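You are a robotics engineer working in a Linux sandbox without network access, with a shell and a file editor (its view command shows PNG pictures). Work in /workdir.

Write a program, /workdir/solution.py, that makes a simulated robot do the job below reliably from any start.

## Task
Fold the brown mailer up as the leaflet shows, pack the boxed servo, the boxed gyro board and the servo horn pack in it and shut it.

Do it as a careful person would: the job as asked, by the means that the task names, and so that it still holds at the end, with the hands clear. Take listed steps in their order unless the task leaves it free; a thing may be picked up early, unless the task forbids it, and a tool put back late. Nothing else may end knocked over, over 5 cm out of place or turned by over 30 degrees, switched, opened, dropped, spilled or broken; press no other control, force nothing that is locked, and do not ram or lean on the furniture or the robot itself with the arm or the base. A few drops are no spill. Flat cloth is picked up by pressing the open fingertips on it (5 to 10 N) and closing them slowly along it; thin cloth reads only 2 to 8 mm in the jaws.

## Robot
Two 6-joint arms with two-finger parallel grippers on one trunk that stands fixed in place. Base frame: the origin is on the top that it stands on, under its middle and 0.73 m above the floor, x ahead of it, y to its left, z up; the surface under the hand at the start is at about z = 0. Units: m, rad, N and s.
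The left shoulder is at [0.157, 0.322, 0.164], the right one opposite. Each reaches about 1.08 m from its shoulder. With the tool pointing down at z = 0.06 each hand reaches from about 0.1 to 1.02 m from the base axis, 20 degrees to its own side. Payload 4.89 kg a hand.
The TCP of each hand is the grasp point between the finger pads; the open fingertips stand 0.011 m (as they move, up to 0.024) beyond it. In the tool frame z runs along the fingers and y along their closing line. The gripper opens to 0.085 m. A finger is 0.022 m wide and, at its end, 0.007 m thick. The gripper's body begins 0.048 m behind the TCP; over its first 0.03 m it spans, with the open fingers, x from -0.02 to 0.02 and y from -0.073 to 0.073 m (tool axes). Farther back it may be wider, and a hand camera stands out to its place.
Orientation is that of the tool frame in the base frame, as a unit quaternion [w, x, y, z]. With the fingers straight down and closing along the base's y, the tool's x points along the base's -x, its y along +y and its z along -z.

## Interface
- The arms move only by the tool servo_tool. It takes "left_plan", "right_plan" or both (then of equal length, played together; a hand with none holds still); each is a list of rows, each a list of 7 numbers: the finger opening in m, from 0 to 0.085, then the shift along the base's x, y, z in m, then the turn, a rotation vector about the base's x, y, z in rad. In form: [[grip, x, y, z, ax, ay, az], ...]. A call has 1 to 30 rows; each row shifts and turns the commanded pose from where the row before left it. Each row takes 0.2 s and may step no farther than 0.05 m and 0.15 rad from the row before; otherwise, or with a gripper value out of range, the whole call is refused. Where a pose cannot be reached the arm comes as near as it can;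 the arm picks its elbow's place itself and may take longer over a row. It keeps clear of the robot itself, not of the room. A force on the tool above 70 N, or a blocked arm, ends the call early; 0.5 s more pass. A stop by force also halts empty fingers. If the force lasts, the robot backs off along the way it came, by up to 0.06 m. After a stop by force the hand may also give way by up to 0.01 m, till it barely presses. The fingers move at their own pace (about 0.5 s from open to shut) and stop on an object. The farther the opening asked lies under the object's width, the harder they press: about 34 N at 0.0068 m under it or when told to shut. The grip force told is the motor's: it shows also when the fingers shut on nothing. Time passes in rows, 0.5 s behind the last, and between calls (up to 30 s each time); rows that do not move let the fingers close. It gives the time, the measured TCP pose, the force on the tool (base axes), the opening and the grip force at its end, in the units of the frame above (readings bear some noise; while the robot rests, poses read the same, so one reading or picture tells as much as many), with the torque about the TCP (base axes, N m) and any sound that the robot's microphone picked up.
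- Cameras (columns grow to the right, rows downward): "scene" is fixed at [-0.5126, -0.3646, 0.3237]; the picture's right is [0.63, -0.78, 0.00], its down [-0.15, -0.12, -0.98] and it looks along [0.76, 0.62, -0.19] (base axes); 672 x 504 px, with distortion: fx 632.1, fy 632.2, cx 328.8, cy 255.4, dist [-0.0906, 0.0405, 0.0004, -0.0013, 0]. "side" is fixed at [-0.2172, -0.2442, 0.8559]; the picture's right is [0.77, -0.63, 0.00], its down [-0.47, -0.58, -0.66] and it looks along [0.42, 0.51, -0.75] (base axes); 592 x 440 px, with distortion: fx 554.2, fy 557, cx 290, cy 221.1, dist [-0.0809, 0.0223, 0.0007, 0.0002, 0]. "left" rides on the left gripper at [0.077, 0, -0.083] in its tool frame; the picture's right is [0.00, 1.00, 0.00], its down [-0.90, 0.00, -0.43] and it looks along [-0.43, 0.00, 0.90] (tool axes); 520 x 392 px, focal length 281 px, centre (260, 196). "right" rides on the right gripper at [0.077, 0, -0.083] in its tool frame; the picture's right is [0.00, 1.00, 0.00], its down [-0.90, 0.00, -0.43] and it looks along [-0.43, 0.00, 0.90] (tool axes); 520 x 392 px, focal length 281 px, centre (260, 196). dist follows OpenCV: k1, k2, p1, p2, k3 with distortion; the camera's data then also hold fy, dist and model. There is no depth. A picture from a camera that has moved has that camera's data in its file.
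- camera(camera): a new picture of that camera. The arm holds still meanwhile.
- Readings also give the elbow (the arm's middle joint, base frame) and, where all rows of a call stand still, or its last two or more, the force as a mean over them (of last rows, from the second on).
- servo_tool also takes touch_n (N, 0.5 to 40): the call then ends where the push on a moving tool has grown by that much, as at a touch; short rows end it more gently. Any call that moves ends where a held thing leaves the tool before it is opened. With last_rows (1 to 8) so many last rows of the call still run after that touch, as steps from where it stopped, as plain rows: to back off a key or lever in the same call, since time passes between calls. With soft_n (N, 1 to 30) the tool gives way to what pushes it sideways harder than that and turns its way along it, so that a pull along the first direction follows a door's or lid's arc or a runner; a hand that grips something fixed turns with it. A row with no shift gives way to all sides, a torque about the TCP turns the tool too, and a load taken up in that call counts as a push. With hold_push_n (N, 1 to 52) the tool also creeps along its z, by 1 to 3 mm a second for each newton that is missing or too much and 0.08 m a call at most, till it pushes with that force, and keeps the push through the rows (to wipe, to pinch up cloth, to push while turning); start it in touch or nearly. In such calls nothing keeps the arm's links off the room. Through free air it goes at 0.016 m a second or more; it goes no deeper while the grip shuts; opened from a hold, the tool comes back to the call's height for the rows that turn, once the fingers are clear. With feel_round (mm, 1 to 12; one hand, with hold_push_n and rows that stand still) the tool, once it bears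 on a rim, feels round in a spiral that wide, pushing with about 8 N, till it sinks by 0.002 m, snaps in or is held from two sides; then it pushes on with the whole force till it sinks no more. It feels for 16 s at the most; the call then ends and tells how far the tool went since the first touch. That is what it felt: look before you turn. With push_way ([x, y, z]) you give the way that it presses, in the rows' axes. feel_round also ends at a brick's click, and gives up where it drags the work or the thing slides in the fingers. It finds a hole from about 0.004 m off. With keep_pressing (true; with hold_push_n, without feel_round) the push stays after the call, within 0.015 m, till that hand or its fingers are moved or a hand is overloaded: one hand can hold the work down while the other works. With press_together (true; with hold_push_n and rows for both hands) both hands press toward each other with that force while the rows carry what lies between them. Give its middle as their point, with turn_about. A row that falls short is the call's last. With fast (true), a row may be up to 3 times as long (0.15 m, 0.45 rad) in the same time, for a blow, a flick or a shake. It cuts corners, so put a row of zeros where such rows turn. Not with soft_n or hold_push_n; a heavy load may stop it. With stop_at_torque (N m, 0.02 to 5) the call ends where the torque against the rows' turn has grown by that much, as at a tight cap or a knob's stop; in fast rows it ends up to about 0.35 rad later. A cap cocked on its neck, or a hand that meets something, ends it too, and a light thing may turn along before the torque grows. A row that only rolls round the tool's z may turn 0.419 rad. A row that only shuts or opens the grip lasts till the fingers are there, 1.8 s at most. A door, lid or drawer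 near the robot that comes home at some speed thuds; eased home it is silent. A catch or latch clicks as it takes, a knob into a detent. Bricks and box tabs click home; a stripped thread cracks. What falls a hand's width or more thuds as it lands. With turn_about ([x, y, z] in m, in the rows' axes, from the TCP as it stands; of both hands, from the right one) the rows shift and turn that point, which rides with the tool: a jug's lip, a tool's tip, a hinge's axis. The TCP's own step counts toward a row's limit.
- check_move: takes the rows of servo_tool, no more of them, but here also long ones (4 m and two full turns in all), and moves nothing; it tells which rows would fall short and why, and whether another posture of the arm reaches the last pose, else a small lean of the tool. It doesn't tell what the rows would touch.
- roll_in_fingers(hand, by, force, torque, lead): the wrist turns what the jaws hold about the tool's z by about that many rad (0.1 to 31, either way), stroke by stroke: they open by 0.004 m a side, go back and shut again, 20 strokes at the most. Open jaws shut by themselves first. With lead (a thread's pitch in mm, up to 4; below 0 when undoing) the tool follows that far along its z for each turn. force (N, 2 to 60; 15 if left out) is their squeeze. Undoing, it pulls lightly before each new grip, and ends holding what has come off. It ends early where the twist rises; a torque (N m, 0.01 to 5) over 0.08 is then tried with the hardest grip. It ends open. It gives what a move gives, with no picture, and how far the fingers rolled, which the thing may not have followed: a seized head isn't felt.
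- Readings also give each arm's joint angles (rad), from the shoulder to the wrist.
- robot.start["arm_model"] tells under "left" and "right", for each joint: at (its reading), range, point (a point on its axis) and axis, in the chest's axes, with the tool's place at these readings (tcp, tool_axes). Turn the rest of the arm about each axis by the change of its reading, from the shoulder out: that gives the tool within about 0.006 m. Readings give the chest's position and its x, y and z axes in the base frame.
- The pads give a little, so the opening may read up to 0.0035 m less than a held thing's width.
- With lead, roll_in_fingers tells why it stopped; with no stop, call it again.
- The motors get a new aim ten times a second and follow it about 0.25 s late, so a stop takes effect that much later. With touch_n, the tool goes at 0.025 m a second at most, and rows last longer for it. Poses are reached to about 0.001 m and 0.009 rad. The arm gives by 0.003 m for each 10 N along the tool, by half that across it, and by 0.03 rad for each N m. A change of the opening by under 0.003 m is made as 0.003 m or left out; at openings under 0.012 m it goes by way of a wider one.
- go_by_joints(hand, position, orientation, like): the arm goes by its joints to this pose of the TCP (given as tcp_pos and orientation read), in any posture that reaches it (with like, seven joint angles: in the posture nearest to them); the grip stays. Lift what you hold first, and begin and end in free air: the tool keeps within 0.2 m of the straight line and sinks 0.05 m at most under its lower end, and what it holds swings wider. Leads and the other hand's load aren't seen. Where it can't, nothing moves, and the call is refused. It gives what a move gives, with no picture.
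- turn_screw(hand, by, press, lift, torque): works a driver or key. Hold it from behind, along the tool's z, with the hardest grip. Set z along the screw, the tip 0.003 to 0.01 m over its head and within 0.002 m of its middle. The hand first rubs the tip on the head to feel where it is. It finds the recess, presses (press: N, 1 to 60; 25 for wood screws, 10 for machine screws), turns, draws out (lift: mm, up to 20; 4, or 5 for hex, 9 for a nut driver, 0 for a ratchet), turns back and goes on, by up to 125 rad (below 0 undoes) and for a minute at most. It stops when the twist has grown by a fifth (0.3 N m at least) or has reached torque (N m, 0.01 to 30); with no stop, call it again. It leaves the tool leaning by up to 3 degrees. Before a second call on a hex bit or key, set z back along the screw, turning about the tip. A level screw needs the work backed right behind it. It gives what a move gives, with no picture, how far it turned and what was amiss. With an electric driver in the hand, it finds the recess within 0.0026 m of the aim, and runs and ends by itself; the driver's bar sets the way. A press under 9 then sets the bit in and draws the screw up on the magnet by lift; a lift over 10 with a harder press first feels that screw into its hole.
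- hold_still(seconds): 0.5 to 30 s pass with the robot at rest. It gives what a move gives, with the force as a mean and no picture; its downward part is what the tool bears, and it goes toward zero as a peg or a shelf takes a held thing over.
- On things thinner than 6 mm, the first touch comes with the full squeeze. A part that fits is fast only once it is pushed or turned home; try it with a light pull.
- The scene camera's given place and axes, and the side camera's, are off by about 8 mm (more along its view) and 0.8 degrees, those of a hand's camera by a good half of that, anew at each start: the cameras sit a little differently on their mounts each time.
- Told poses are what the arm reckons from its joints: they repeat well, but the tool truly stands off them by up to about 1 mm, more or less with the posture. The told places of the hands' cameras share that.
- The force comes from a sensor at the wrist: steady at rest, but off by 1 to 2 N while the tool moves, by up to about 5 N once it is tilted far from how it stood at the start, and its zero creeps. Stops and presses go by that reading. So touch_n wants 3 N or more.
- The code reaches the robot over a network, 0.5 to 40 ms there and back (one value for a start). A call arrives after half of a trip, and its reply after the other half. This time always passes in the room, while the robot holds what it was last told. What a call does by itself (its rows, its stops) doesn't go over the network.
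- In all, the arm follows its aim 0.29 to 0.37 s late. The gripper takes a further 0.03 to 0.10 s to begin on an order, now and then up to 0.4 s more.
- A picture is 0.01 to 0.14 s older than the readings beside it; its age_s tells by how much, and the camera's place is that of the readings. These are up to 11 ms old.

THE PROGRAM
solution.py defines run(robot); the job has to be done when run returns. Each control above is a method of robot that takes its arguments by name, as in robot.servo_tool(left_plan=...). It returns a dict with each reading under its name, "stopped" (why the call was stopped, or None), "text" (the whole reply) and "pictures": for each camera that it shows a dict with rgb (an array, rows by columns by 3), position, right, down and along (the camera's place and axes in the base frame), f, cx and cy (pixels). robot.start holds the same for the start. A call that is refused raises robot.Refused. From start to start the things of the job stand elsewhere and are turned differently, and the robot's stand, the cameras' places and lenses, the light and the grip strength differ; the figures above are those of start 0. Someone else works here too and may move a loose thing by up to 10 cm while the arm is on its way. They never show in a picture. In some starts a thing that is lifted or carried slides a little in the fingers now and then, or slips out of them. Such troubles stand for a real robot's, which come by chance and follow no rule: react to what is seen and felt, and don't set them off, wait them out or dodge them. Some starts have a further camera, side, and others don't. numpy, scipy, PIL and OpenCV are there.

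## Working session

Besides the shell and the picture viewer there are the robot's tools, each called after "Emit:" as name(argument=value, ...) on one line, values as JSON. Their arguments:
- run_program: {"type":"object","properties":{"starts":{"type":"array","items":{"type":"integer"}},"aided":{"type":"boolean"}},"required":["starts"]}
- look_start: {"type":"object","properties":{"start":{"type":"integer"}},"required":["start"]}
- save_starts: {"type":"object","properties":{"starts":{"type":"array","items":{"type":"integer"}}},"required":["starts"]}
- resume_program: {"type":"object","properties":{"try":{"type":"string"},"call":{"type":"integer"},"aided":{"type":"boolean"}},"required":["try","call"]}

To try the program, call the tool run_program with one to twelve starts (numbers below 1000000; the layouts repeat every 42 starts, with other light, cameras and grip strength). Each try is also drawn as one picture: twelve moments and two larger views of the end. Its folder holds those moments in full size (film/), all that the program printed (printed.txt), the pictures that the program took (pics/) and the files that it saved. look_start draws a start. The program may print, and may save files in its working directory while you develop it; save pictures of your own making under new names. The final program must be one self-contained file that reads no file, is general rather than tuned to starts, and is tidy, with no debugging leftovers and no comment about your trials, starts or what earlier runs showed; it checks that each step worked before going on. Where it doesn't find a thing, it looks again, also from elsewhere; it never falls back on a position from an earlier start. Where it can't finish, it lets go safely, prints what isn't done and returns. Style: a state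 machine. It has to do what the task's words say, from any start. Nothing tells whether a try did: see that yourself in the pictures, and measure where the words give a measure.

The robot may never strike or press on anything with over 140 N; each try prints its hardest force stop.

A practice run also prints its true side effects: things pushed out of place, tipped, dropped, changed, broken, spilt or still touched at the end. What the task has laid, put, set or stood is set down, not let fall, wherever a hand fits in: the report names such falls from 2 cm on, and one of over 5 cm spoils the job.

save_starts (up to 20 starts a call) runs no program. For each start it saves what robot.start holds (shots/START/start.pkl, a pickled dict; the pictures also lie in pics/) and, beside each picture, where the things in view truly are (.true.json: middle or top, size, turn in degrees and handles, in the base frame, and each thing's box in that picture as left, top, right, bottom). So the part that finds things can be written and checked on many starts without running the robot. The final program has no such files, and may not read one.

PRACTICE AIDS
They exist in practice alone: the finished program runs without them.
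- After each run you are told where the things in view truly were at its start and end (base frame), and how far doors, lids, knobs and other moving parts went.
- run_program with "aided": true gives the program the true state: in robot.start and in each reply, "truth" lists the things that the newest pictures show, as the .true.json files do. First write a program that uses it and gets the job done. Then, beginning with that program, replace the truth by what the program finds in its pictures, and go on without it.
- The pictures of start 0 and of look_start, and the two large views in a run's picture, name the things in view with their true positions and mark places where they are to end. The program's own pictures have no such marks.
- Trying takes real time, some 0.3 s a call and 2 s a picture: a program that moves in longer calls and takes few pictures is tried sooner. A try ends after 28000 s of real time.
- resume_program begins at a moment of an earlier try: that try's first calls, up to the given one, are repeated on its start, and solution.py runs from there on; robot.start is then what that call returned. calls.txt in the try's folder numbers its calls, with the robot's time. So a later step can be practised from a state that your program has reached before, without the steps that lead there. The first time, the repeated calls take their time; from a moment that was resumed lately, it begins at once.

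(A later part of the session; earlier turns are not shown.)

```bash
cd /workdir && cat parts/pa_job.py
```

```text
# ---------------------------------------------------------------- the job

STANDING = 72.0
CREASE_TIME = 6.0
TABS = 2
# Where each part is set down across the mailer, and where it is pushed to.
BERTHS = {"boxed servo": (23, 44), "boxed gyro board": (-26, -47), "servo horn pack": (-2.5, -2.5)}
REPEATED = ("place_blank", "right_back")
MOST_TRIES = {"place_blank": 30, "recover": 25, "right_back": 15, "pack": 10, "seek": 8}


def ear_operation(folds, side, wall):
    strokes = back_ear_strokes if wall == "back" else front_ear_strokes
    return Operation(strokes(folds, side), front_holds(folds, side))


def side_operation(strokes, folds, side):
    return Operation(strokes(folds, side), front_holds(folds, side))


class Job(Worker):
    """A state machine: each state does one step, and what is then seen decides on the next state."""

    def __init__(self, robot):
        super().__init__(robot)
        self.done = set()
        self.station = None
        self.upset = self.cramped = False
        self.rightings = 0
        self.clicks = Counter()
        self.tries = Counter()

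    @property
    def folds(self):
        return self.scene.mailer.folds

    def next_state(self):
        """The first step that is not done, as its name and what it is about; None when all is done."""
        if self.upset:
            return "recover",
        if self.scene is None:
            return "search",
        if self.cramped:
            return "shift_mailer",
        folds = self.folds
        for name in PARTS:
            if name not in self.scene.parts and name not in self.done:
                return "seek", name
        if folds["front"] < 55:
            return ("raise_front",) if self.blank_suits(self.scene.mailer, 0.002) else ("place_blank",)
        if "back" not in self.done:
            return ("raise_back",) if folds["back"] < 62 else ("press_back",)
        sides = sorted(SIDES, key=lambda side: -SIDES[side] * np.cos(self.scene.mailer.yaw))
        for side, wall in itertools.product(sides, ("back", "front")):
            if folds[f"{side} {wall} ear"] < STANDING:
                return "fold_ear", side, wall
        for side in sorted(sides, key=lambda side: folds[side + " outer"] < 25):
            if side + " wall" not in self.done:
                if folds[side + " outer"] < 25:
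                    return "lift_side", side
                upright = folds["back"] > (87, 86, 84.5, 0)[self.rightings] and not is_rolled(folds, side)
                return ("roll_side", side) if upright or (self.rightings and is_rolled(folds, side)) else ("right_back", side)
        for name in BERTHS:
            if name not in self.done:
                return "pack", name
        if folds["back"] + folds["lid"] > 172:
            return None
        for side in sides:
            if side + " wing" not in self.done or folds[side + " wing"] < 82:
                return "fold_wing", side
        stiff = folds["flap"] < 40 and folds["lid"] < 25 and self.tries["bend_flap",] < 2
        return ("bend_flap",) if stiff else ("shut_lid",)

    def run(self):
        try:
            while state := self.next_state():
                self.step(state)
            print("The mailer is packed and shut.")
        except Trouble as trouble:
            print(f"The mailer is not finished: {trouble}. Done so far: {', '.join(sorted(self.done)) or 'nothing'}.")
        for action, *about in ([self.back_out], *([self.retire, hand] for hand in HANDS)):
            try:
                action(*about)
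            except Trouble as trouble:
                print(f"While clearing off, {trouble}.")

    def step(self, state):
        """Runs one state; from its second try on, the way in that it took is not taken again."""
        name, *about = state
        self.tries[state] += 1
        unplanned = self.tries[NoWay, state]
        if self.tries[state] - unplanned > MOST_TRIES.get(name, 5) or unplanned > 5 or self.tries[Knock, state] > 1:
            raise Trouble(f"the step '{' '.join(state)}' does not work")
        print(*state)
        self.entry = None
        self.trusting |= self.tries[Moved, state] > 1
        try:
            getattr(self, name)(*about)
            self.upset, self.trusting = False, name == "recover"
        except Trouble as trouble:
            print(f"  {trouble}")
            self.tries[type(trouble), state] += 1
            self.upset = True
            if isinstance(trouble, NoWay) and name != "recover" and self.tries[NoWay, state] > 1:
                self.cramped = bool(self.scene) and self.folds["front"] > 55
        if self.entry and self.tries[state] > 1 and (self.upset or name not in REPEATED):
            self.scene.barred.append(self.entry)

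    # states

    def recover(self):
        self.back_out()
        if self.scene:
            unlocked = [side + " outer" for side in SIDES if side + " wall" not in self.done and is_rolled(self.folds, side)]
            pictures = self.look(doubtful=unlocked + loose_folds(self.folds))
            for name in PARTS:
                self.note_packed(name, pictures)

    def note_packed(self, name, pictures):
        if all(is_rolled(self.folds, side) for side in SIDES) and lies_within(pictures, name, self.scene.mailer):
            self.done.add(name)
            self.scene.parts.pop(name, None)

    def search(self):
        self.survey(FROM_ABOVE if self.tries["search",] % 2 else FROM_AROUND)

    def seek(self, name):
        self.find_part(name)

    def shift_mailer(self):
        """Tries another place for the mailer, where the arms found no way at this one."""
        self.cramped = False
        self.carry(self.wanted, elsewhere=True)
        self.look()

    def front_operation(self):
        return Operation(front_strokes(self.folds), base_holds(self.folds))

    @cached_property
    def back_stations(self):
        folds = self.folds | {"front": sprung_back(FRONT_TOP)}
        operations = [Operation(carrying_strokes(folds)), Operation(back_strokes(folds, FIRST_LIFT), side_holds(folds))]
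        return list(itertools.islice(self.scene.stations(operations, Placed(BETWEEN_ARMS, self.scene.mailer.yaw), 0.03), 3))

    def blank_suits(self, blank, room=STATION_ROOM):
        """Whether the front wall can be raised there, and the mailer then be slid on by it to raise the back."""
        raised = Mailer(blank.centre, blank.yaw, {"front": sprung_back(FRONT_TOP)})
        return self.scene.fit(blank, self.front_operation(), room, room) and any(
            self.scene.plan_carry(raised, station) for station in self.back_stations)

    def place_blank(self):
        """One push of the flat blank toward a place where both arms have room to raise the front wall."""
        scene = self.scene
        stations = filter(self.blank_suits, scene.stations([self.front_operation()], scene.mailer, 0.04))
        for station in itertools.chain(filter(None, [self.station]), itertools.islice(stations, 4)):
            plan = scene.plan_pushes(station, self.blank_suits)
            if plan:
                break
        else:
            raise NoWay("the blank cannot be pushed to a place with room for the arms")
        self.station = station
        self.clear_away(np.vstack([footprint(places[0], fit) for fit, places in plan]
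                                  + [place.world(FLAT_CARD) for _, places in plan for place in places]))
        fit, places = plan[0]
        self.push_blank(fit)
        scene.mailer = places[-1]
        self.look()

    def crease(self, fit, step=0.008, seconds=CREASE_TIME):
        """Folds a panel beyond its place, keeps it there so that the crease sets, and tells where it should come back to."""
        self.play(fit.hand, fit.stroke.parts["fold"], step)
        self.arms.wait(seconds)
        self.play(fit.hand, fit.stroke.parts["back"])
        self.leave(fit.hand, fit.stroke)
        return {name: angle for name, angle in fit.stroke.parts["leave"][-1][2].items() if angle != fit.stroke.folds[name]}

    def raise_panel(self, fit, force):
        """Finds a flat panel's edge by touch, works the fingers under it and folds it up."""
        hand, stroke, mailer = fit.hand, fit.stroke, self.scene.mailer
        self.approach(hand, stroke)
        if "walk" in stroke.parts:
            self.feel_down(hand, 0.016)
            inward = mailer.axes @ stroke.notes["inward"]
            self.arms.stand(hand, 16, hold_push_n=force, push_way=inward.tolist())
            offset = self.arms.pose(hand)[0] - mailer.place(stroke.parts["felt"][0][0])[0]
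            if abs(offset @ inward) > 0.007:
                raise Trouble("the card's edge was not felt")
            self.play(hand, stroke.parts["walk"], shift=offset)
        return self.crease(fit)

    def raise_front(self):
        expected = self.raise_panel(self.prepare(self.front_operation()), 10)
        self.release()
        self.look(expected | {side + " front ear": -8.0 for side in SIDES}, ["front"])

    def raise_back(self):
        """Raises the back wall by the flap's edge; where the arms lack room to do it at once, in two goes."""
        folds = self.folds
        operation = Operation(back_strokes(folds, BACK_LIFT), side_holds(folds))
        if folds["back"] < 30 and not self.scene.fit(self.scene.mailer, operation):
            operation = Operation(back_strokes(folds, FIRST_LIFT), side_holds(folds))
        self.look({"back": self.raise_panel(self.prepare(operation), 9)["back"] - 7}, ["back", "flap"])

    def press_back(self):
        count = self.tries["press_back",]
        fit = self.prepare(Operation(back_press_strokes(self.folds, 20 if count == 1 else 22), side_holds(self.folds)))
        self.approach(fit.hand, fit.stroke)
        self.crease(fit, 0.006)
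        expected = {"back": 89.0, "front": 80.0} | {side + " back ear": -20.0 for side in SIDES}
        self.look(expected, [*expected, "flap"])
        if self.folds["back"] > (86.5, 85, 80)[min(count, 3) - 1]:
            self.done.add("back")

    def fold_ear(self, side, wall):
        later = [ear_operation(self.folds | {side + " back ear": 95}, side, "front")] if wall == "back" else []
        fit = self.prepare(ear_operation(self.folds, side, wall), *later)
        self.approach(fit.hand, fit.stroke)
        self.crease(fit, 0.006)
        self.look({f"{side} {wall} ear": 92.0}, ["back", f"{side} {wall} ear"])

    def lift_side(self, side):
        if self.folds[side + " top"] > 20:
            raise NoWay(f"the {side} wall has fallen back outside the ears")
        lifted_folds = self.folds | {side + " outer": 40}
        fit = self.prepare(side_operation(lift_strokes, self.folds, side), side_operation(roll_strokes, lifted_folds, side),
                           side_operation(upright_strokes, lifted_folds, side))
        self.raise_panel(fit, 7)
        self.look({side + " outer": 40.0}, [side + " outer", *(name for name in loose_folds(self.folds) if name == "back")])

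    def right_back(self, side):
        righting, rolling = (side_operation(strokes, self.folds, side) for strokes in (upright_strokes, roll_strokes))
        if not self.scene.fit(self.scene.mailer, rolling, 0.002):
            self.carry([rolling, righting])
        fit = self.prepare(righting, rolling)
        self.approach(fit.hand, fit.stroke)
        self.crease(fit, 0.006, 2 + 4 * self.rightings)
        self.rightings += 1
        self.look({"back": 87.0}, ["back", side + " wing"])

    def roll_side(self, side):
        """Rolls the inner wall over the ears, draws it down till its tabs click, and presses it home."""
        fit = self.prepare(side_operation(roll_strokes, self.folds, side))
        hand, stroke, arms = fit.hand, fit.stroke, self.arms
        self.approach(hand, stroke)
        if not is_rolled(self.folds, side):
            self.clicks[side] = arms.clicks
        self.rightings = 0

        def clicks():
            return arms.clicks - self.clicks[side]

        self.play(hand, stroke.parts["fold"], 0.008)
        self.play(hand, stroke.parts["shut"], 0.005)
        arms.set_grip(hand, 0.0, 3)
        for _ in range(3):
            arms.set_grip(hand, PINCH_OPEN, 3)
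            self.play(hand, stroke.parts["leave"][:1], 0.004, shift=0.003 * UP)
            arms.set_grip(hand, 0.007, 3)
            for _ in range(4):
                if clicks() < TABS:
                    arms.shift(hand, -0.003 * UP, 0.001)
            if clicks() >= TABS:
                break
        arms.set_grip(hand, PINCH_OPEN, 3)
        self.leave(hand, stroke)
        if not clicks():
            self.look(dict(zip(side_panels(side), (50.0, *SPRUNG_ROLL))), [side + " outer", "back", side + " wing"])
            if not is_rolled(self.folds, side):
                return
            self.go(hand, self.scene.mailer.place(stroke.parts["leave"][-1][0]))
        self.play(hand, stroke.parts["seat"], 0.01)
        arms.shift(hand, -0.016 * UP, 0.002, touch_n=4)
        arms.stand(hand, 8, hold_push_n=20, push_way=[0, 0, -1])
        if clicks() < TABS:
            arms.stand(hand, 10, hold_push_n=32, push_way=[0, 0, -1])
        arms.shift(hand, 0.05 * UP)
        self.trails[hand] = []
        self.look(dict.fromkeys(boxed_in(side), 90.0), [side + " outer", "back"])
        self.tries["seat", side] += 1
        if is_rolled(self.folds, side) and clicks() + self.tries["seat", side] > TABS:
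            self.done.add(side + " wall")

    def pack(self, name):
        scene = self.scene
        lying = scene.parts[name].stance == LYING
        hands = [hand for hand in HANDS if lying and scene.fit_grasp(scene.parts[name], packing_grasps(name), (hand,))]
        if not hands:
            self.park(name)
            return
        fit = self.prepare(Operation(packing_strokes(self.folds, name, *BERTHS[name]), hands=hands))
        grasp = scene.fit_grasp(scene.parts[name], packing_grasps(name), (fit.hand,))
        if not grasp:
            raise Trouble(f"the {name} is out of reach")
        self.pick(name, grasp)
        hand, keys = fit.hand, fit.stroke.parts
        self.make_way(fit)
        self.go(hand, scene.mailer.place(keys["come"][0][0]))
        self.glance(hand)
        self.set_down(scene.mailer, keys["come"][:-1], keys["leave"][0][1])
        if "push" in keys:
            self.play(hand, keys["leave"][:1])
            self.play(hand, keys["push"][:1], 0.01)
            self.play(hand, keys["push"][1:], 0.008)
            self.trails[hand] = []
        else:
            self.leave(hand, fit.stroke)
        self.note_packed(name, self.look())

    def fold_wing(self, side):
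        fit = self.prepare(side_operation(wing_strokes, self.folds, side))
        self.approach(fit.hand, fit.stroke)
        self.look(self.crease(fit))
        self.done.add(side + " wing")

    def bend_flap(self):
        holds = top_holds(self.folds)
        fit = self.prepare(Operation(flap_strokes(self.folds), holds), Operation(lid_strokes(lid_shape(self.folds, *FLAP_REST)), holds))
        self.approach(fit.hand, fit.stroke)
        self.arms.set_grip(fit.hand, fit.stroke.parts["fold"][0][1], 3)
        self.look(self.crease(fit, seconds=4), ["lid", "flap"])

    def shut_lid(self):
        fit = self.prepare(Operation(lid_strokes(self.folds), top_holds(self.folds)))
        hand, keys = fit.hand, fit.stroke.parts
        self.approach(hand, fit.stroke)
        self.play(hand, keys["fold"], 0.005, touch_n=35)
        self.play(hand, keys["shut"], 0.005, touch_n=35)
        self.arms.shift(hand, -0.008 * UP, 0.002, touch_n=6)
        self.leave(hand, fit.stroke)
        self.release()
        self.look({"lid": 90.0, "flap": 90.0}, ["lid"])


def run(robot):
    Job(robot).run()
```

View /workdir/v/tmp.jpg

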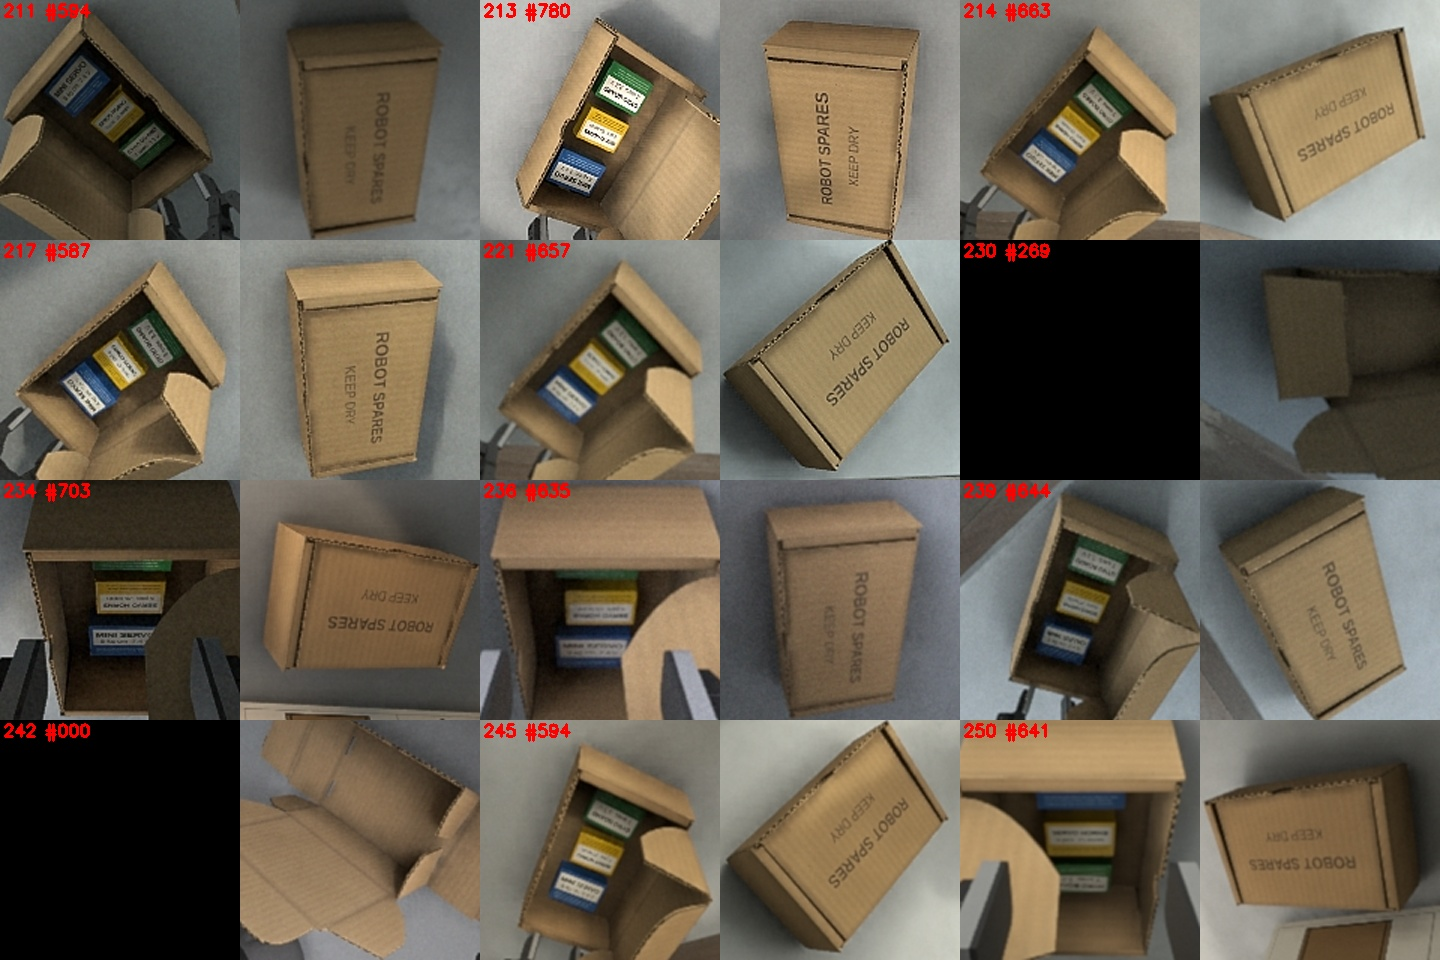

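```bash
cd /workdir && cat parts/p9_work.py
```

```text
# ---------------------------------------------------------------- working

SKIMMING = 0.001


class Worker:
    """Carries strokes out, moves the mailer and the parts about, and keeps the scene up to date."""

    def __init__(self, robot):
        self.arms = Arms(robot)
        self.eyes = Eyes(self.arms)
        self.scene = None
        self.holder, self.hold = None, None
        self.carrier, self.load = None, None
        self.free_front = 0.0
        self.lost = {}
        self.wanted = ()
        self.trails = {hand: [] for hand in HANDS}
        self.rests = {hand: 0 for hand in HANDS}
        self.trusting = False
        self.entry = None

    # moving

    def cloud(self):
        return self.scene.cloud() if self.scene else UNSEEN

    def travel(self, hand, pose):
        self.trails[hand] = []
        margins = (0.035, self.scene.inset) if hand == self.carrier else ()
        for _ in range(3):
            if not self.arms.travel(hand, pose, self.arms.surroundings(hand, self.cloud(), *margins)):
                break
            self.check_load()
            if self.arms.miss(hand, pose) < 0.006:
                return
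        if self.scene and (joints := solve_joints(hand, pose)) is not None:
            self.scene.barred.append((hand, joints))
        raise NoWay(f"there is no free way for the {hand} hand")

    def rest(self, hand):
        pose = skeleton(hand, RESTS[self.rests[hand]])[0]
        if self.arms.miss(hand, pose) > 0.01:
            self.travel(hand, pose)

    def retire(self, hand):
        """Takes a hand to its waiting posture; where the other one bars the way, that one draws back first."""
        try:
            self.rest(hand)
        except NoWay:
            self.rests[other(hand)] = 0
            self.rest(other(hand))
            self.rest(hand)

    def make_way(self, fit):
        self.rests[other(fit.hand)] = fit.rest

    def go(self, hand, pose, opening=None):
        """Takes a hand to a pose, with the other one out of the way unless it holds the mailer."""
        if self.holder != other(hand):
            self.retire(other(hand))
        if opening is not None:
            self.arms.grip[hand] = opening
        self.travel(hand, pose)

    def pass_keys(self, hand, keys, step, **options):
        """Goes through (pose, opening) keys and tells how many it passed; card that slips off the fingers does not stop it."""
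        passed = 0
        for _ in range(8):
            poses, openings = zip(*keys[passed:])
            if self.arms.follow(hand, poses, step, None if hand == self.carrier else openings, **options):
                return len(keys)
            self.check_load()
            passed += int(np.argmin([self.arms.miss(hand, pose) + abs(self.arms.opening(hand) - opening) for pose, opening in keys[passed:]]))
            if "left the tool" not in self.arms.reading["stopped"]:
                break
            passed = min(passed + 1, len(keys) - 1)
        return passed

    def through(self, hand, keys, step, **options):
        """Goes through keys, and keeps them as the trail by which the hand can get out again."""
        self.trails[hand] = self.trails[hand] or keys[:1]
        passed = self.pass_keys(hand, keys, step, **options)
        self.trails[hand] += keys[:passed]
        if passed < len(keys):
            raise Trouble(f"the {hand} hand was stopped")

    def play(self, hand, keys, step=0.02, frame=None, shift=0.0, **options):
        placed = [((frame or self.scene.mailer).place(pose), opening) for pose, opening, _ in keys]
        self.through(hand, [((place + shift, axes), opening) for (place, axes), opening in placed], step, **options)

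    def feel_down(self, hand, depth, force=4):
        if self.arms.shift(hand, -depth * UP, 0.002, touch_n=force):
            raise Trouble(f"the {hand} hand felt nothing under it")

    def approach(self, hand, stroke, shift=0.0):
        """Comes to the start of a stroke on the mailer, with a last glance at it on the way."""
        pose, opening, _ = stroke.parts["come"][0]
        self.go(hand, self.scene.mailer.place(pose), opening)
        self.glance(hand)
        self.entry = hand, self.arms.joints(hand)
        self.play(hand, stroke.parts["come"], shift=shift)

    def leave(self, hand, stroke):
        self.play(hand, stroke.parts["leave"], 0.025)
        self.trails[hand] = []

    def back_out(self):
        """Puts down what is carried, and takes both hands out of the mailer the way they went in."""
        if self.carrier:
            self.put_aside()
        for hand in sorted(HANDS, key=lambda name: name == self.holder):
            if hand == self.holder:
                self.release()
            elif trail := self.trails[hand]:
                del trail[len(trail) - self.pass_keys(hand, trail[::-1], 0.012):]
                if trail:
                    raise Trouble(f"the {hand} hand is stuck")

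    # looking

    def view(self, points, distance, slants, hands=HANDS, least=0.75):
        """A picture of the points from the best free place, or None; a hand that hides too many of them lets go."""
        if self.holder:
            neighbours = {other(self.holder): self.arms.body(self.holder)}
            share, hand, pose = self.eyes.best_view(neighbours, points, distance, slants, self.cloud())
            if share < least:
                self.release()
        if not self.holder:
            neighbours = {hand: RESTING[other(hand)][self.rests[other(hand)]] for hand in hands}
            share, hand, pose = self.eyes.best_view(neighbours, points, distance, slants, self.cloud())
        if hand is None:
            return None
        try:
            self.go(hand, pose)
        except NoWay:
            return None
        return self.eyes.take(hand)

    def view_twice(self, hand, points, distance, slants):
        """A list of one pair of pictures taken a little apart, or an empty one."""
        first = self.view(points, distance, slants, (hand,))
        if not first:
            return []
        (place, axes), space = self.arms.aim[hand], self.arms.surroundings(hand, self.cloud())
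        beside = [(place + 0.05 * heading(angle * DEG), axes) for angle in (135, 45, 225, 315)]
        self.arms.follow(hand, [max(beside, key=lambda pose: min(0.0, space.room(solve_joints(hand, pose))))] * 2, 0.03)
        return [(first, self.eyes.take(hand))]

    def survey(self, slants):
        """Finds the table, what stands on it, the flat mailer and the parts."""
        for hand in HANDS:
            self.arms.shift(hand, max(0.0, CLEAR_HEIGHT - self.arms.aim[hand][0][2]) * UP, 0.045)
        pairs, behind = [], []
        for hand in HANDS[::-1]:
            behind += self.view_twice(hand, BEHIND_SHOULDERS[hand], 0.42, FROM_AROUND)
            for spot in SURVEY[hand]:
                pairs += self.view_twice(hand, np.array([*spot, 0.0]) + 0.28 * PATCH, SURVEY_HEIGHT, slants)
        pictures = [picture for pair in pairs for picture in pair]
        self.eyes.settle_colours(pictures)
        blank = self.eyes.find_blank(pictures)
        if blank is None:
            raise Trouble("the mailer is not in sight")
        standing = np.vstack([standing_points(*pair) for pair in pairs + behind])
        table = Scene(table_bounds(pictures[::2], blank), FAR_AWAY, blank)
        parts = {name: part for name in PARTS for part in [best_part(pictures, name, table)] if part}
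        known = cKDTree(np.vstack([blank.cloud()] + [part.cloud() for part in parts.values()])[:, :2])
        standing = standing[(standing[:, 2] > 0.07) | (known.query(standing[:, :2])[0] > 0.015)]
        self.scene = Scene((table.low, table.high), obstacle_cloud(standing), blank)
        self.scene.parts = parts

    def glance(self, hand):
        """Makes sure, by a picture from where the hand is, that nobody has moved the mailer."""
        if not self.holder and not self.trusting:
            found = fit_mailer([self.eyes.take(hand)], self.scene.mailer, self.eyes.mounts, (14, 8, 4))
            if found.count > 40 and (found.agreement < 0.25 or found.mailer.apart(self.scene.mailer) > 0.008):
                raise Moved("the mailer is not where it was")

    def look(self, expected=None, doubtful=()):
        """Measures the mailer's place and the folds that should have come to the expected angles; gives the pictures."""
        belief = self.scene.mailer = self.scene.mailer.bent(expected or {})
        views = [FROM_ABOVE, *(from_aside(belief, *bearings) for bearings in ((45, 135), (225, 315), (0,), (180,)))]
        pictures = []
        for count, slants in enumerate(views, 1):
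            pictures += filter(None, [self.view(belief.cloud()[::8], 0.42, slants, least=0.5 if pictures else 0.75)])
            if pictures and count in ((1, 3) if is_flat(belief.folds) and not doubtful else (3, 5)):
                mailer = self.eyes.measure(pictures, belief, doubtful or list(expected or ()))
                if mailer:
                    self.scene.mailer = mailer
                    return pictures
        raise Trouble("the mailer does not look as it should")

    def sight(self, name, spot, distance, slants, near):
        picture = self.view(np.array([*spot, 0.0]) + 0.4 * distance * PATCH, distance, slants)
        return picture and best_part([picture], name, self.scene, near)

    def find_part(self, name):
        """Looks for a part where it was last, and then all over the table; a closer look tells how it stands."""
        last = self.scene.parts.pop(name, self.lost.pop(name, None))
        spots = [(last.centre[:2], 0.4)] if last else []
        spots += [(spot, 0.5) for hand in HANDS for spot in SURVEY[hand]]
        for slants, (spot, distance) in itertools.product((FROM_ABOVE, FROM_AROUND), spots):
            if part := self.sight(name, spot, distance, slants, last):
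                self.scene.parts[name] = self.sight(name, part.centre[:2], 0.32, FROM_ABOVE, part) or part
                return
        raise Trouble(f"the {name} is not in sight")

    # holding and moving the mailer

    def take_hold(self, hand, hold):
        if (hand, hold.spot) == (self.holder, self.hold and self.hold.spot):
            return
        self.release()
        mailer = self.scene.mailer
        if "press" in hold.notes:
            self.approach(hand, hold)
            self.arms.shift(hand, -0.02 * UP, 0.004, touch_n=5)
            self.arms.stand(hand, 6, hold_push_n=hold.notes["press"], keep_pressing=True, push_way=[0, 0, -1])
            held = self.arms.force(hand)[2] > 0.5 * hold.notes["press"]
        else:
            self.free_front = mailer.folds["front"]
            self.approach(hand, hold, -0.049 * np.cos(self.free_front * DEG) * mailer.axes[:, 1])
            self.play(hand, hold.parts["hold"] * 3, 0.006)
            held = 0.0012 < self.arms.opening(hand) < 0.006
            self.scene.mailer = mailer.bent({"front": 90.0})
        self.holder, self.hold = hand, hold
        if not held:
            raise Trouble("the mailer is not held")

    def release(self):
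        if self.holder:
            hand, keys = self.holder, self.hold.parts["come"]
            if "press" not in self.hold.notes and "front" in loose_folds(self.scene.mailer.folds):
                self.scene.mailer = self.scene.mailer.bent({"front": self.free_front})
            self.holder, self.hold = None, None
            self.arms.set_grip(hand, keys[0][1], 3)
            self.play(hand, keys[::-1], 0.03)
            self.trails[hand] = []

    def prepare(self, operation, *later):
        """A fit for an operation, with the mailer moved to where there is one and the parts out of the way."""
        scene, fit, self.wanted = self.scene, None, (operation, *later)
        if self.holder:
            kept = [hold for hold in operation.holds if hold.spot == self.hold.spot]
            fit = kept and scene.fit(scene.mailer, Operation(operation.strokes, kept, (other(self.holder),)), 0.003)
        fit = fit or scene.fit(scene.mailer, operation)
        if not fit:
            self.carry(self.wanted)
            fit = scene.fit(scene.mailer, operation, -0.004)
            if not fit:
                raise NoWay("the arms have no room")
        self.clear_away(footprint(scene.mailer, fit, operation.card))
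        if fit.hold:
            self.take_hold(other(fit.hand), fit.hold)
        else:
            self.release()
        self.make_way(fit)
        return fit

    def carry(self, operations, elsewhere=False):
        """Slides the mailer, held by its front wall, to the nearest place that suits the operations."""
        self.release()
        scene = self.scene
        jammed = [part for part in scene.parts.values() if not scene.fit_grasp(part, any_grasps(part.name, part.stance))]
        plan = scene.beset_by(jammed).plan_move(operations, jammed, 0.07 * elsewhere)
        if plan is None:
            raise NoWay("there is no place with room for the arms")
        fit, places = plan
        low = card_dots(scene.mailer.folds)
        self.clear_away(np.vstack([place.world(low[low[:, 2] < 30]) for place in places]), jammed)
        self.make_way(fit)
        self.take_hold(fit.hand, fit.stroke)
        grip = fit.stroke.parts["hold"][0][0]
        arrived = self.arms.follow(fit.hand, [place.place(grip) for place in places], 0.014)
        stand = min(places, key=lambda place: self.arms.miss(fit.hand, place.place(grip)))
        scene.mailer = Mailer(stand.centre, stand.yaw, scene.mailer.folds)
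        if not arrived or not self.arms.squeezes(fit.hand):
            raise Trouble("the mailer did not come along")
        self.release()

    def push_blank(self, fit):
        hand, stroke = fit.hand, fit.stroke
        self.make_way(fit)
        self.approach(hand, stroke)
        self.feel_down(hand, 0.016)
        keys = stroke.parts["push"]
        table = self.arms.pose(hand)[0][2] - keys[0][0][0][2]
        self.arms.shift(hand, SKIMMING * UP)
        self.play(hand, keys, 0.01, shift=(table + SKIMMING) * UP, touch_n=25)
        self.leave(hand, stroke)

    # handling the parts

    def clear_away(self, busy, spared=()):
        """Parks the parts that lie in the way."""
        tree = cKDTree(busy[:, :2])
        for name, part in list(self.scene.parts.items()):
            if part not in spared and tree.query(part.cloud()[:, :2])[0].min() < 0.025:
                self.park(name, busy)

    def park(self, name, busy=FAR_AWAY):
        self.release()
        plan = self.scene.plan_parking(self.scene.parts[name], busy)
        if plan is None:
            raise NoWay(f"the {name} cannot be moved")
        grasp, *parking = plan
        self.pick(name, grasp)
        self.set_on_table(*parking)

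    def pick(self, name, grasp):
        hand, keys, span = grasp.hand, grasp.stroke.parts["come"], grasp.stroke.notes["span"]
        expected = self.scene.parts[name]
        self.make_way(grasp)
        self.go(hand, expected.place(keys[0][0]), keys[0][1])
        part = best_part([self.eyes.take(hand)], name, self.scene, expected)
        if part is None or np.linalg.norm(part.centre - expected.centre) > 0.02:
            self.lose(name, part or expected)
            raise Trouble(f"the {name} has been moved")
        self.scene.parts[name] = part
        if part.stance != expected.stance:
            raise Trouble(f"the {name} stands on another face")
        if not self.scene.fit_grasp(part, [grasp.stroke], (hand,)):
            raise Trouble(f"the {name} lies out of this grasp's reach")
        free = self.arms.force(hand)[2]
        self.play(hand, keys, frame=part)
        if self.arms.force(hand)[2] > free + 6:
            self.lose(name, part)
            raise Trouble(f"a finger has landed on the {name}")
        self.arms.set_grip(hand, span - 0.004, 4)
        if not self.arms.squeezes(hand) or not -0.005 < self.arms.opening(hand) - span < 0.009:
            self.lose(name, part)
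            raise Trouble(f"the {name} is not in the fingers")
        self.carrier, self.load = hand, (name, grasp.stroke.notes["setting"])
        del self.scene.parts[name]
        self.play(hand, keys[::-1], frame=part)
        self.check_load()

    def lose(self, name, near):
        """Notes that a part has to be looked for, and where first."""
        self.scene.parts.pop(name, None)
        self.lost[name] = near

    def check_load(self):
        """Notes where a part has slipped out of the fingers."""
        hand = self.carrier
        if hand and not self.arms.squeezes(hand):
            name = self.load[0]
            self.carrier, self.load, self.trails[hand] = None, None, self.trails[hand][:1]
            self.lose(name, Part(name, self.arms.tip(hand), 0.0))
            raise Trouble(f"the {name} has slipped out")

    def set_down(self, frame, keys, opening):
        """Lowers the carried part along the keys till it bears, and lets go of it."""
        hand = self.carrier
        self.play(hand, keys, frame=frame)
        self.arms.shift(hand, -0.022 * UP, 0.002, touch_n=3)
        self.check_load()
        self.carrier, self.load = None, None
        self.arms.set_grip(hand, opening, 3)

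    def set_on_table(self, place, fit):
        hand, (name, stroke) = self.carrier, self.load
        first, _, (last, opening, folds) = keys = stroke.parts["come"]
        self.make_way(fit)
        self.go(hand, place.place(first[0]))
        self.set_down(place, [first, ((last[0] + 0.012 * UP, last[1]), opening, folds)], opening)
        self.scene.parts[name] = place
        self.play(hand, keys[-2::-1], frame=place)
        self.trails[hand] = []

    def put_aside(self):
        """Sets the carried part down on the nearest free place of the table."""
        hand, (name, stroke) = self.carrier, self.load
        self.through(hand, self.trails[hand][:1] or [(self.arms.pose(hand), 0.0)], 0.012)
        parking = next(self.scene.free_places(Part(name, self.arms.tip(hand), 0.0), hand, stroke, FAR_AWAY, 0.0), None)
        if parking is None:
            raise Trouble(f"there is no free place for the {name}")
        self.set_on_table(*parking)
```

```bash
cd /workdir && cat parts/p4_fit.py; cat /tmp/r200.py /tmp/t200.py /tmp/pp.py
```

```text
# ---------------------------------------------------------------- fitting strokes to the arms

LEAST_ROOM, STATION_ROOM, AMPLE_ROOM = 0.0, 0.006, 0.014
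Fit = namedtuple("Fit", "room hand stroke hold rest")


def upstanding(cloud):
    return np.vstack([cloud[cloud[:, 2] > 0.008], FAR_AWAY])


@lru_cache(maxsize=2000)
def card_tree(folds, without):
    return cKDTree(upstanding(card_dots(dict(folds), without) * MM))


def card_room(mailer, folds, shape, without=()):
    """The room between balls and the panels that stand up."""
    placed = np.column_stack([mailer.local(shape[:, :3]) * MM, shape[:, 3]])
    return clearance(card_tree(tuple((name, round(angle)) for name, angle in folds.items()), without), placed)


def shared_room(mailer, hold, holder, worker, least):
    """The smallest room of a holding arm while the other one goes through its bodies."""
    room = AMPLE_ROOM
    for neighbour, folds in worker[len(worker) // 2:] + worker[:len(worker) // 2]:
        room = min(room, *holder.gaps_to(neighbour).values(), card_room(mailer, folds, holder.arm) - 0.012,
                   card_room(mailer, folds, holder.hand, hold.touches) + 0.008)
        if room < least:
            return -1.0
    return room


def low_balls(shape, height):
    return shape[shape[:, 2] - shape[:, 3] < height]


class Operation:
    """Strokes that do one thing in different ways, the holds that may go with them and the hands that may work."""

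    def __init__(self, strokes, holds=(), hands=HANDS):
        self.strokes, self.holds, self.hands = strokes, holds, hands

    @cached_property
    def card(self):
        """All places that the card passes through, in the mailer's frame."""
        return thinned(np.vstack([card_dots(folds) for _, _, folds in self.strokes[0].samples]), 12.0)

    @cached_property
    def result(self):
        return thinned(card_dots(self.strokes[0].samples[-1][2]), 12.0)


def footprint(frame, fit, card=np.zeros((0, 3))):
    """The places low over the table that the hands and the card pass through."""
    keys = fit.stroke.samples + (fit.hold.samples if fit.hold else [])
    hands = [low_balls(place_hand(frame.place(pose), opening), 0.03)[:, :3] for pose, opening, _ in keys]
    return np.vstack(hands + [frame.world(card[card[:, 2] < 30])])


# ---------------------------------------------------------------- planning on the table

BASE_CORNERS = lifted(PANELS["base"][3], 0.0)
FEET = [foot_of(hand)[:2] for hand in HANDS]
FLAT_CARD = thinned(card_dots({}), 12.0)
STATION_STEP = np.array([0.04, 0.04, 15 * DEG])
BETWEEN_ARMS = (0.27, -0.05)
CARRY_WEIGHT = np.array([1.0, 1.0, 0.25])


class Scene:
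    """The table, what stands on it, the mailer, the parts that are not packed and the postures found useless."""

    def __init__(self, bounds, obstacles, mailer):
        self.low, self.high = bounds
        self.obstacles, self.things = obstacles, cKDTree(obstacles)
        self.mailer = mailer
        self.parts = {}
        self.barred = []

    def cloud(self, without=None):
        parts = [part.cloud() for name, part in self.parts.items() if name != without]
        return np.vstack([self.obstacles, self.mailer.cloud(), *parts])

    def inset(self, points):
        """How far all the points lie within the table's rim."""
        flat = np.atleast_2d(points)[:, :2]
        return min((flat - self.low).min(initial=1.0), (self.high - flat).min(initial=1.0))

    def card_gaps(self, mailer, card, lasting):
        """The room of the card's points beyond the margins to keep; where they last, the shoulders must swing past."""
        card, lasting = mailer.world(card), mailer.world(lasting)
        raised, tall = upstanding(card), np.vstack([lasting[lasting[:, 2] > 0.09], FAR_AWAY])
        return {"base on the table": self.inset(mailer.world(BASE_CORNERS)),
                "card to things": min(0.05, self.things.query(card, distance_upper_bound=0.05)[0].min()) - 0.018,
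                "card to pole": (cdist(raised, POLE[:, :3]) - POLE[:, 3]).min() - 0.015,
                "card to feet": cdist(raised[:, :2], FEET).min() - 0.095,
                "card to shoulders": (cdist(tall, SWINGING[:, :3]) - SWINGING[:, 3]).min() - 0.015}

    def best_rest(self, hand, bodies):
        """(room, number) of the posture in which an arm best waits while the other one goes through these bodies."""
        rooms = []
        for waiting in RESTING[hand]:
            rooms.append(min(AMPLE_ROOM, clearance(self.things, waiting.swept) - 0.012,
                             *(value for body in bodies for value in body.gaps_to(waiting).values())))
            if rooms[-1] == AMPLE_ROOM:
                break
        return max(rooms), int(np.argmax(rooms))

    def bodies_along(self, frame, hand, stroke, things, least):
        """The arm's smallest room along a stroke and its (body, folds) there, or no bodies if that is under least."""
        chain = []
        for pose, opening, folds in stroke.samples:
            joints = solve_joints(hand, frame.place(pose))
            if joints is None or (chain and np.abs(joints - chain[-1][0]).max() > 0.9):
                return -1.0, []
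            chain.append((joints, opening, folds))
        if any(name == hand and np.linalg.norm((chain[0][0] - joints) * JOINT_WEIGHT) < 0.05 for name, joints in self.barred):
            return -1.0, []
        room, bodies = AMPLE_ROOM, []
        for joints, opening, folds in chain:
            body = Body(hand, joints, opening)
            room = min(room, *body.gaps().values(), clearance(things, body.swept) - 0.012,
                       card_room(frame, folds, body.arm) - 0.012, self.inset(low_balls(body.hand, 0.008)))
            if room < least:
                return -1.0, []
            bodies.append((body, folds))
        return room, bodies

    def fit_arms(self, frame, operation, least, enough=AMPLE_ROOM, things=None):
        """The hand, stroke and hold with the most room, or None; the first with enough room ends the search."""
        best, things = None, things or self.things
        for hand in sorted(operation.hands, key=lambda name: np.linalg.norm(frame.centre - foot_of(name))):
            holders = {}
            for stroke in operation.strokes:
                own, worker = self.bodies_along(frame, hand, stroke, things, least)
                for hold in (operation.holds or [None]) if worker else ():
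                    rest = 0
                    if hold is None:
                        room, rest = self.best_rest(other(hand), [body for body, _ in worker[:0:-2] + worker[:1]])
                    else:
                        if hold not in holders:
                            holders[hold] = self.bodies_along(frame, other(hand), hold, things, least)
                        room, bodies = holders[hold]
                        if min(room, own) >= least:
                            room = min(room, shared_room(frame, hold, bodies[-1][0], worker, least))
                    if min(room, own) >= least:
                        best = Fit(min(room, own), hand, stroke, hold, rest)
                        least = best.room + 0.002
                        if least > enough:
                            return best
        return best

    def fit(self, mailer, operation, least=LEAST_ROOM, enough=AMPLE_ROOM):
        if min(self.card_gaps(mailer, operation.card, operation.result).values()) < least - STATION_ROOM:
            return None
        return self.fit_arms(mailer, operation, least, enough)

    def fit_grasp(self, part, strokes, hands=HANDS):
        things = cKDTree(upstanding(self.cloud(without=part.name)), balanced_tree=False, compact_nodes=False)
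        return self.fit_arms(part, Operation(strokes, hands=hands), LEAST_ROOM, things=things)

    def stations(self, operations, near, leeway):
        """Distinct places of the mailer that suit all operations: near ones and those with leeway first."""
        @lru_cache(maxsize=None)
        def suits(cell):
            return all(self.fit(mailer_at(cell), operation, STATION_ROOM, STATION_ROOM) for operation in operations)

        def mailer_at(cell):
            x, y, yaw = cell * STATION_STEP
            return Mailer((x, y), yaw, self.mailer.folds)

        cells = itertools.product(range(4, 14), range(-12, 11), range(24))
        queue = sorted((near.apart(mailer_at(cell)), False, cell) for cell in cells)
        given = []
        while queue:
            cost, proven, cell = heapq.heappop(queue)
            if any(mailer_at(cell).apart(station) < 0.07 for station in given):
                continue
            if proven:
                given.append(mailer_at(cell))
                yield given[-1]
            elif suits(cell):
                failing = sum(not suits(tuple(cell + way)) for way in np.vstack([np.eye(3, dtype=int), -np.eye(3, dtype=int)]))
                heapq.heappush(queue, (cost + leeway * failing, True, cell))

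    def beset_by(self, parts):
        """The same scene with these parts as fixed obstacles."""
        scene = Scene((self.low, self.high), np.vstack([self.obstacles, *(part.cloud() for part in parts)]), self.mailer)
        scene.barred = self.barred
        return scene

    def plan_move(self, operations, parts, least_way):
        """A carry to a place well away from the parts that suits the first operation and, if it can be, the later ones."""
        spots = np.vstack([FAR_AWAY, *(part.cloud() for part in parts)])[:, :2]
        for count in range(len(operations), 0, -1) or [0]:
            stations = (station for station in self.stations([Operation(carrying_strokes(self.mailer.folds)), *operations[:count]], self.mailer, 0.012)
                        if station.apart(self.mailer) >= least_way and cdist(station.cloud()[:, :2], spots).min() > 0.06)
            for station in itertools.islice(stations, 6):
                if plan := self.plan_carry(self.mailer, station):
                    return plan
        return None

    def plan_carry(self, mailer, station):
        """A fit for the pinch by which the mailer can be slid to the station, and its places on the way; or None."""
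        folds = mailer.folds
        card = thinned(card_dots(folds), 12.0)
        turning = wrap(station.yaw - mailer.yaw)
        start = np.array([*mailer.centre[:2], mailer.yaw])
        grips = []
        for stroke, hand in itertools.product(carrying_strokes(folds), HANDS):
            ends = [self.bodies_along(place, hand, stroke, self.things, LEAST_ROOM)[1] for place in (mailer, station)]
            if all(ends):
                room, rest = self.best_rest(other(hand), [body for end in ends for body, _ in end])
                if room >= LEAST_ROOM:
                    grips.append(Fit(room, hand, stroke, None, rest))

        def gaps(state):
            trial = Mailer(state[:2], state[2], folds)
            joints = solve_joints(fit.hand, trial.place(fit.stroke.parts["hold"][0][0]))
            if joints is None:
                return {"reach": -1.0}
            body = Body(fit.hand, joints, CARD * MM)
            return {**self.card_gaps(trial, card, card), **body.gaps(), **body.gaps_to(RESTING[other(fit.hand)][fit.rest]),
                    "things": clearance(self.things, body.swept) - 0.012, "card": card_room(trial, folds, body.arm) - 0.012}

        for rounds in (0, 250):
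            for way in (turning, turning - 2 * np.pi * np.sign(turning)):
                goal = np.array([*station.centre[:2], mailer.yaw + way])
                low, high = np.minimum(start, goal) - [0.1, 0.15, 0.5], np.maximum(start, goal) + [0.1, 0.15, 0.5]
                for fit in grips if abs(way) < 4.2 else ():
                    path = plan_path(gaps, start, goal, CARRY_WEIGHT, low, high, rounds)
                    if path:
                        return fit, [Mailer(state[:2], state[2], folds)
                                     for a, b in zip(path, path[1:]) for state in line(a, b, CARRY_WEIGHT, 0.02)[1:]]
        return None

    def plan_pushes(self, station, suits, tries=2500):
        """Pushes that slide the flat blank to a place near the station that suits: each a (fit, its places); or None."""
        allowed = {name: min(0.0, value - 0.002) for name, value in self.card_gaps(self.mailer, FLAT_CARD, FLAT_CARD).items()}
        queue, order, seen = [], itertools.count(), set()

        @lru_cache(maxsize=None)
        def touching(blank, spot, inward):
            return [(hand, style) for style in PUSH_STYLES for hand in HANDS
                    if self.bodies_along(blank, hand, pushing(spot, inward, style), self.things, 0.002)[1]]

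        def branch(blank, plan):
            for (spot, inward), veer, length in itertools.product(PUSH_SPOTS, (0, -20, 20), (30, 70, 120)):
                end = slid(blank, spot, inward + veer, length)
                cost = 0.035 * len(plan) + 0.0003 * abs(veer) + end.apart(station)
                heapq.heappush(queue, (cost, next(order), blank, plan, end, (spot, inward, veer, length)))

        branch(self.mailer, [])
        while queue and tries:
            _, _, blank, plan, end, (spot, inward, veer, length) = heapq.heappop(queue)
            cell = tuple(np.round([*end.centre[:2] / 0.02, end.yaw / 0.12]))
            if cell in seen:
                continue
            tries -= 1
            places = [slid(blank, spot, inward + veer, way) for way in steps(0, length, 25)[1:]]
            if any(value < allowed[name] for place in places for name, value in self.card_gaps(place, FLAT_CARD, FLAT_CARD).items()):
                continue
            fits = (self.fit_arms(blank, Operation([pushing(spot, inward, style, veer, length)], hands=(hand,)), 0.002)
                    for hand, style in touching(blank, spot, inward))
            fit = next(filter(None, fits), None)
            if fit:
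                seen.add(cell)
                plan = plan + [(fit, [blank, *places])]
                if end.apart(station) < 0.03 and suits(end):
                    return plan
                branch(end, plan)
        return None

    def free_places(self, part, hand, stroke, busy, remote):
        """Each (place, fit) to set a part down out of the busy ones; near places that lie as remote from the work as asked come first."""
        taken = cKDTree(np.vstack([busy, self.cloud(without=part.name), POLE[:4, :3]])[:, :2])
        spots = [np.array([x, y]) for x in np.arange(0.16, 0.56, 0.04) for y in np.arange(-0.72, 0.7, 0.04)]
        spots = [spot for spot in spots if self.inset(spot) > 0.06 and taken.query(spot)[0] > 0.085]
        spots.sort(key=lambda spot: 0.25 * np.linalg.norm(spot - part.centre[:2]) - min(remote, np.linalg.norm(spot - BETWEEN_ARMS)))
        for spot, angle in itertools.product(spots, (0, 45, -45, 90, -90, 135, -135, 180)):
            place = Part(part.name, spot, part.yaw + angle * DEG)
            if fit := self.fit_grasp(place, [stroke], (hand,)):
                yield place, fit

    def plan_parking(self, part, busy):
        """A grasp of a part, a free place from which it can be packed, and the fit there; or None."""
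        for hand in sorted(HANDS, key=lambda name: np.linalg.norm(part.centre - foot_of(name))):
            grasp = self.fit_grasp(part, any_grasps(part.name, part.stance), (hand,))
            for place, fit in self.free_places(part, hand, grasp.stroke.notes["setting"], busy, 0.6) if grasp else ():
                if self.fit_grasp(place, packing_grasps(part.name), (hand,)):
                    return grasp, place, fit
        return None
import sys,json; sys.path[:0]=['/workdir','/workdir/exp']
from lg import *
import solution as S
d=pickle.load(open(sorted(glob.glob('runs/069_start200/state_*.pkl'))[-7],'rb')); b,o,m,parts=d['scene']
def pic(n):
    f=glob.glob(f'runs/068_start200/pics/{n}_*.png')[0]; h=f.split('_')[-1][:-4]
    p=Picture(h,json.load(open(f[:-3]+'json'))|{'rgb':cv2.imread(f)[:,:,::-1].copy()},POLE); p.balance(d['greys'][h]); return p
if __name__=='__main__':
    M=Mounts(*d['mounts']); P=[pic(n) for n in (725,727,729)]; M.fix(P)
    g=search_mailer(P,Mailer((0.3,-0.28),0,m[2]),0.14,range(0,360,8)); f=measure_mailer(P,[g],M,[]); print(ps(f.mailer),f.agreement,{k:round(v) for k,v in m[2].items()})
    sc=Scene(b,o,f.mailer); q=pic(732); M.fix([q]); part=best_part([q],'servo horn pack',sc); print(ps(part))
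    pickle.dump((b,o,(f.mailer.centre,f.mailer.yaw,f.mailer.folds),(part.centre,part.yaw)),open('/tmp/s200.pkl','wb'))
    fs=sorted(int(x.split('/')[-1].split('_')[0]) for x in glob.glob('runs/068_start200/pics/*t.json'))
    close=[n for n in fs if n>900 and pic(n).told[0][2]<0.35]; print(close)
    sheet([label(pic(n).rgb,n) for n in [725,732]+close[:10]],4,scale=0.7)
import sys,json; sys.path[:0]=['/workdir','/workdir/exp']
from lg import *
import solution as S
b,o,m,p=pickle.load(open('/tmp/s200.pkl','rb')); sc=Scene(b,o,Mailer(*m)); name='servo horn pack'; part=Part(name,*p)
r=lambda d:{k:round(v,3) for k,v in d.items() if v<0.02}
start=np.array([-1.6089,-0.2814,2.562,1.9446,0.8465,-2.0558])
sp=Surroundings('right',0.036,RESTING['left'][0],sc.cloud(),0.035,sc.inset)
for goal in np.array([[-0.1462,0.2626,2.0153,1.9107,2.2819,2.1034],[-0.0674,0.2705,1.9859,1.8284,2.2514,2.1981]]):
    for s in np.linspace(0,1,9): print('  ',round(s,2),r(sp.gaps(start+s*(goal-start))))
    for k,via in enumerate(RESTS):
        t=time.time(); print('via',k,r(sp.gaps(via)),bool(plan_travel(sp,start,via)),bool(plan_travel(sp,via,goal)),round(time.time()-t,1))
    slack=np.array([0.4,1.2,1.2,1.0,0.5,0.6]); t=time.time()
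    print('wide',bool(plan_path(sp.gaps,start,goal,JOINT_WEIGHT,np.maximum(np.minimum(start, goal) - slack, JOINT_LOW),np.minimum(np.maximum(start, goal) + slack, JOINT_HIGH),2000)),round(time.time()-t,1))
B=Body('right',start,0.036); d,i=sp.tree.query(B.swept[:,:3]); k=np.argmin(d-B.swept[:,3]); print(B.swept[k],sp.tree.data[i[k]],len(B.swept),k)
import sys; sys.path[:0]=['/workdir','/workdir/exp']
from lg import *
import solution as S
def load(path):
    d=pickle.load(open(glob.glob('/workdir/runs/'+path)[0],'rb')); b,o,m,parts=d['scene']
    sc=Scene(b,o,Mailer(*m)); sc.parts={n:Part(n,*v) for n,v in parts.items()}
    j=Job.__new__(Job); j.scene=sc; j.station=None; return j
if __name__=='__main__':
    j=load(sys.argv[1]); sc=j.scene; m=sc.mailer
    print(ps(m), {k:round(v,3) for k,v in sc.card_gaps(m,FLAT_CARD,FLAT_CARD).items()}, sc.low, sc.high)
    for spot,inward in PUSH_SPOTS:
        ok=[(h[0],st) for st in PUSH_STYLES for h in HANDS if sc.bodies_along(m,h,pushing(spot,inward,st),sc.things,0.002)[1]]
        print(spot,inward,m.world([*spot,0])[:2].round(3),round((inward+m.yaw/DEG)%360),ok)
    t=time.time()
    for st in itertools.islice(filter(j.blank_suits, sc.stations([j.front_operation()], m, 0.04)),6): print(ps(st),round(time.time()-t))
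    import matplotlib; matplotlib.use('Agg'); import matplotlib.pyplot as plt
    plt.figure(figsize=(8,9)); o=sc.obstacles[:-1]; plt.scatter(o[:,0],o[:,1],c=o[:,2],s=3); c=m.cloud(); plt.plot(c[:,0],c[:,1],'.',color='tan'); plt.axis('equal'); plt.grid(); plt.savefig('/workdir/v/tmp.png')
```

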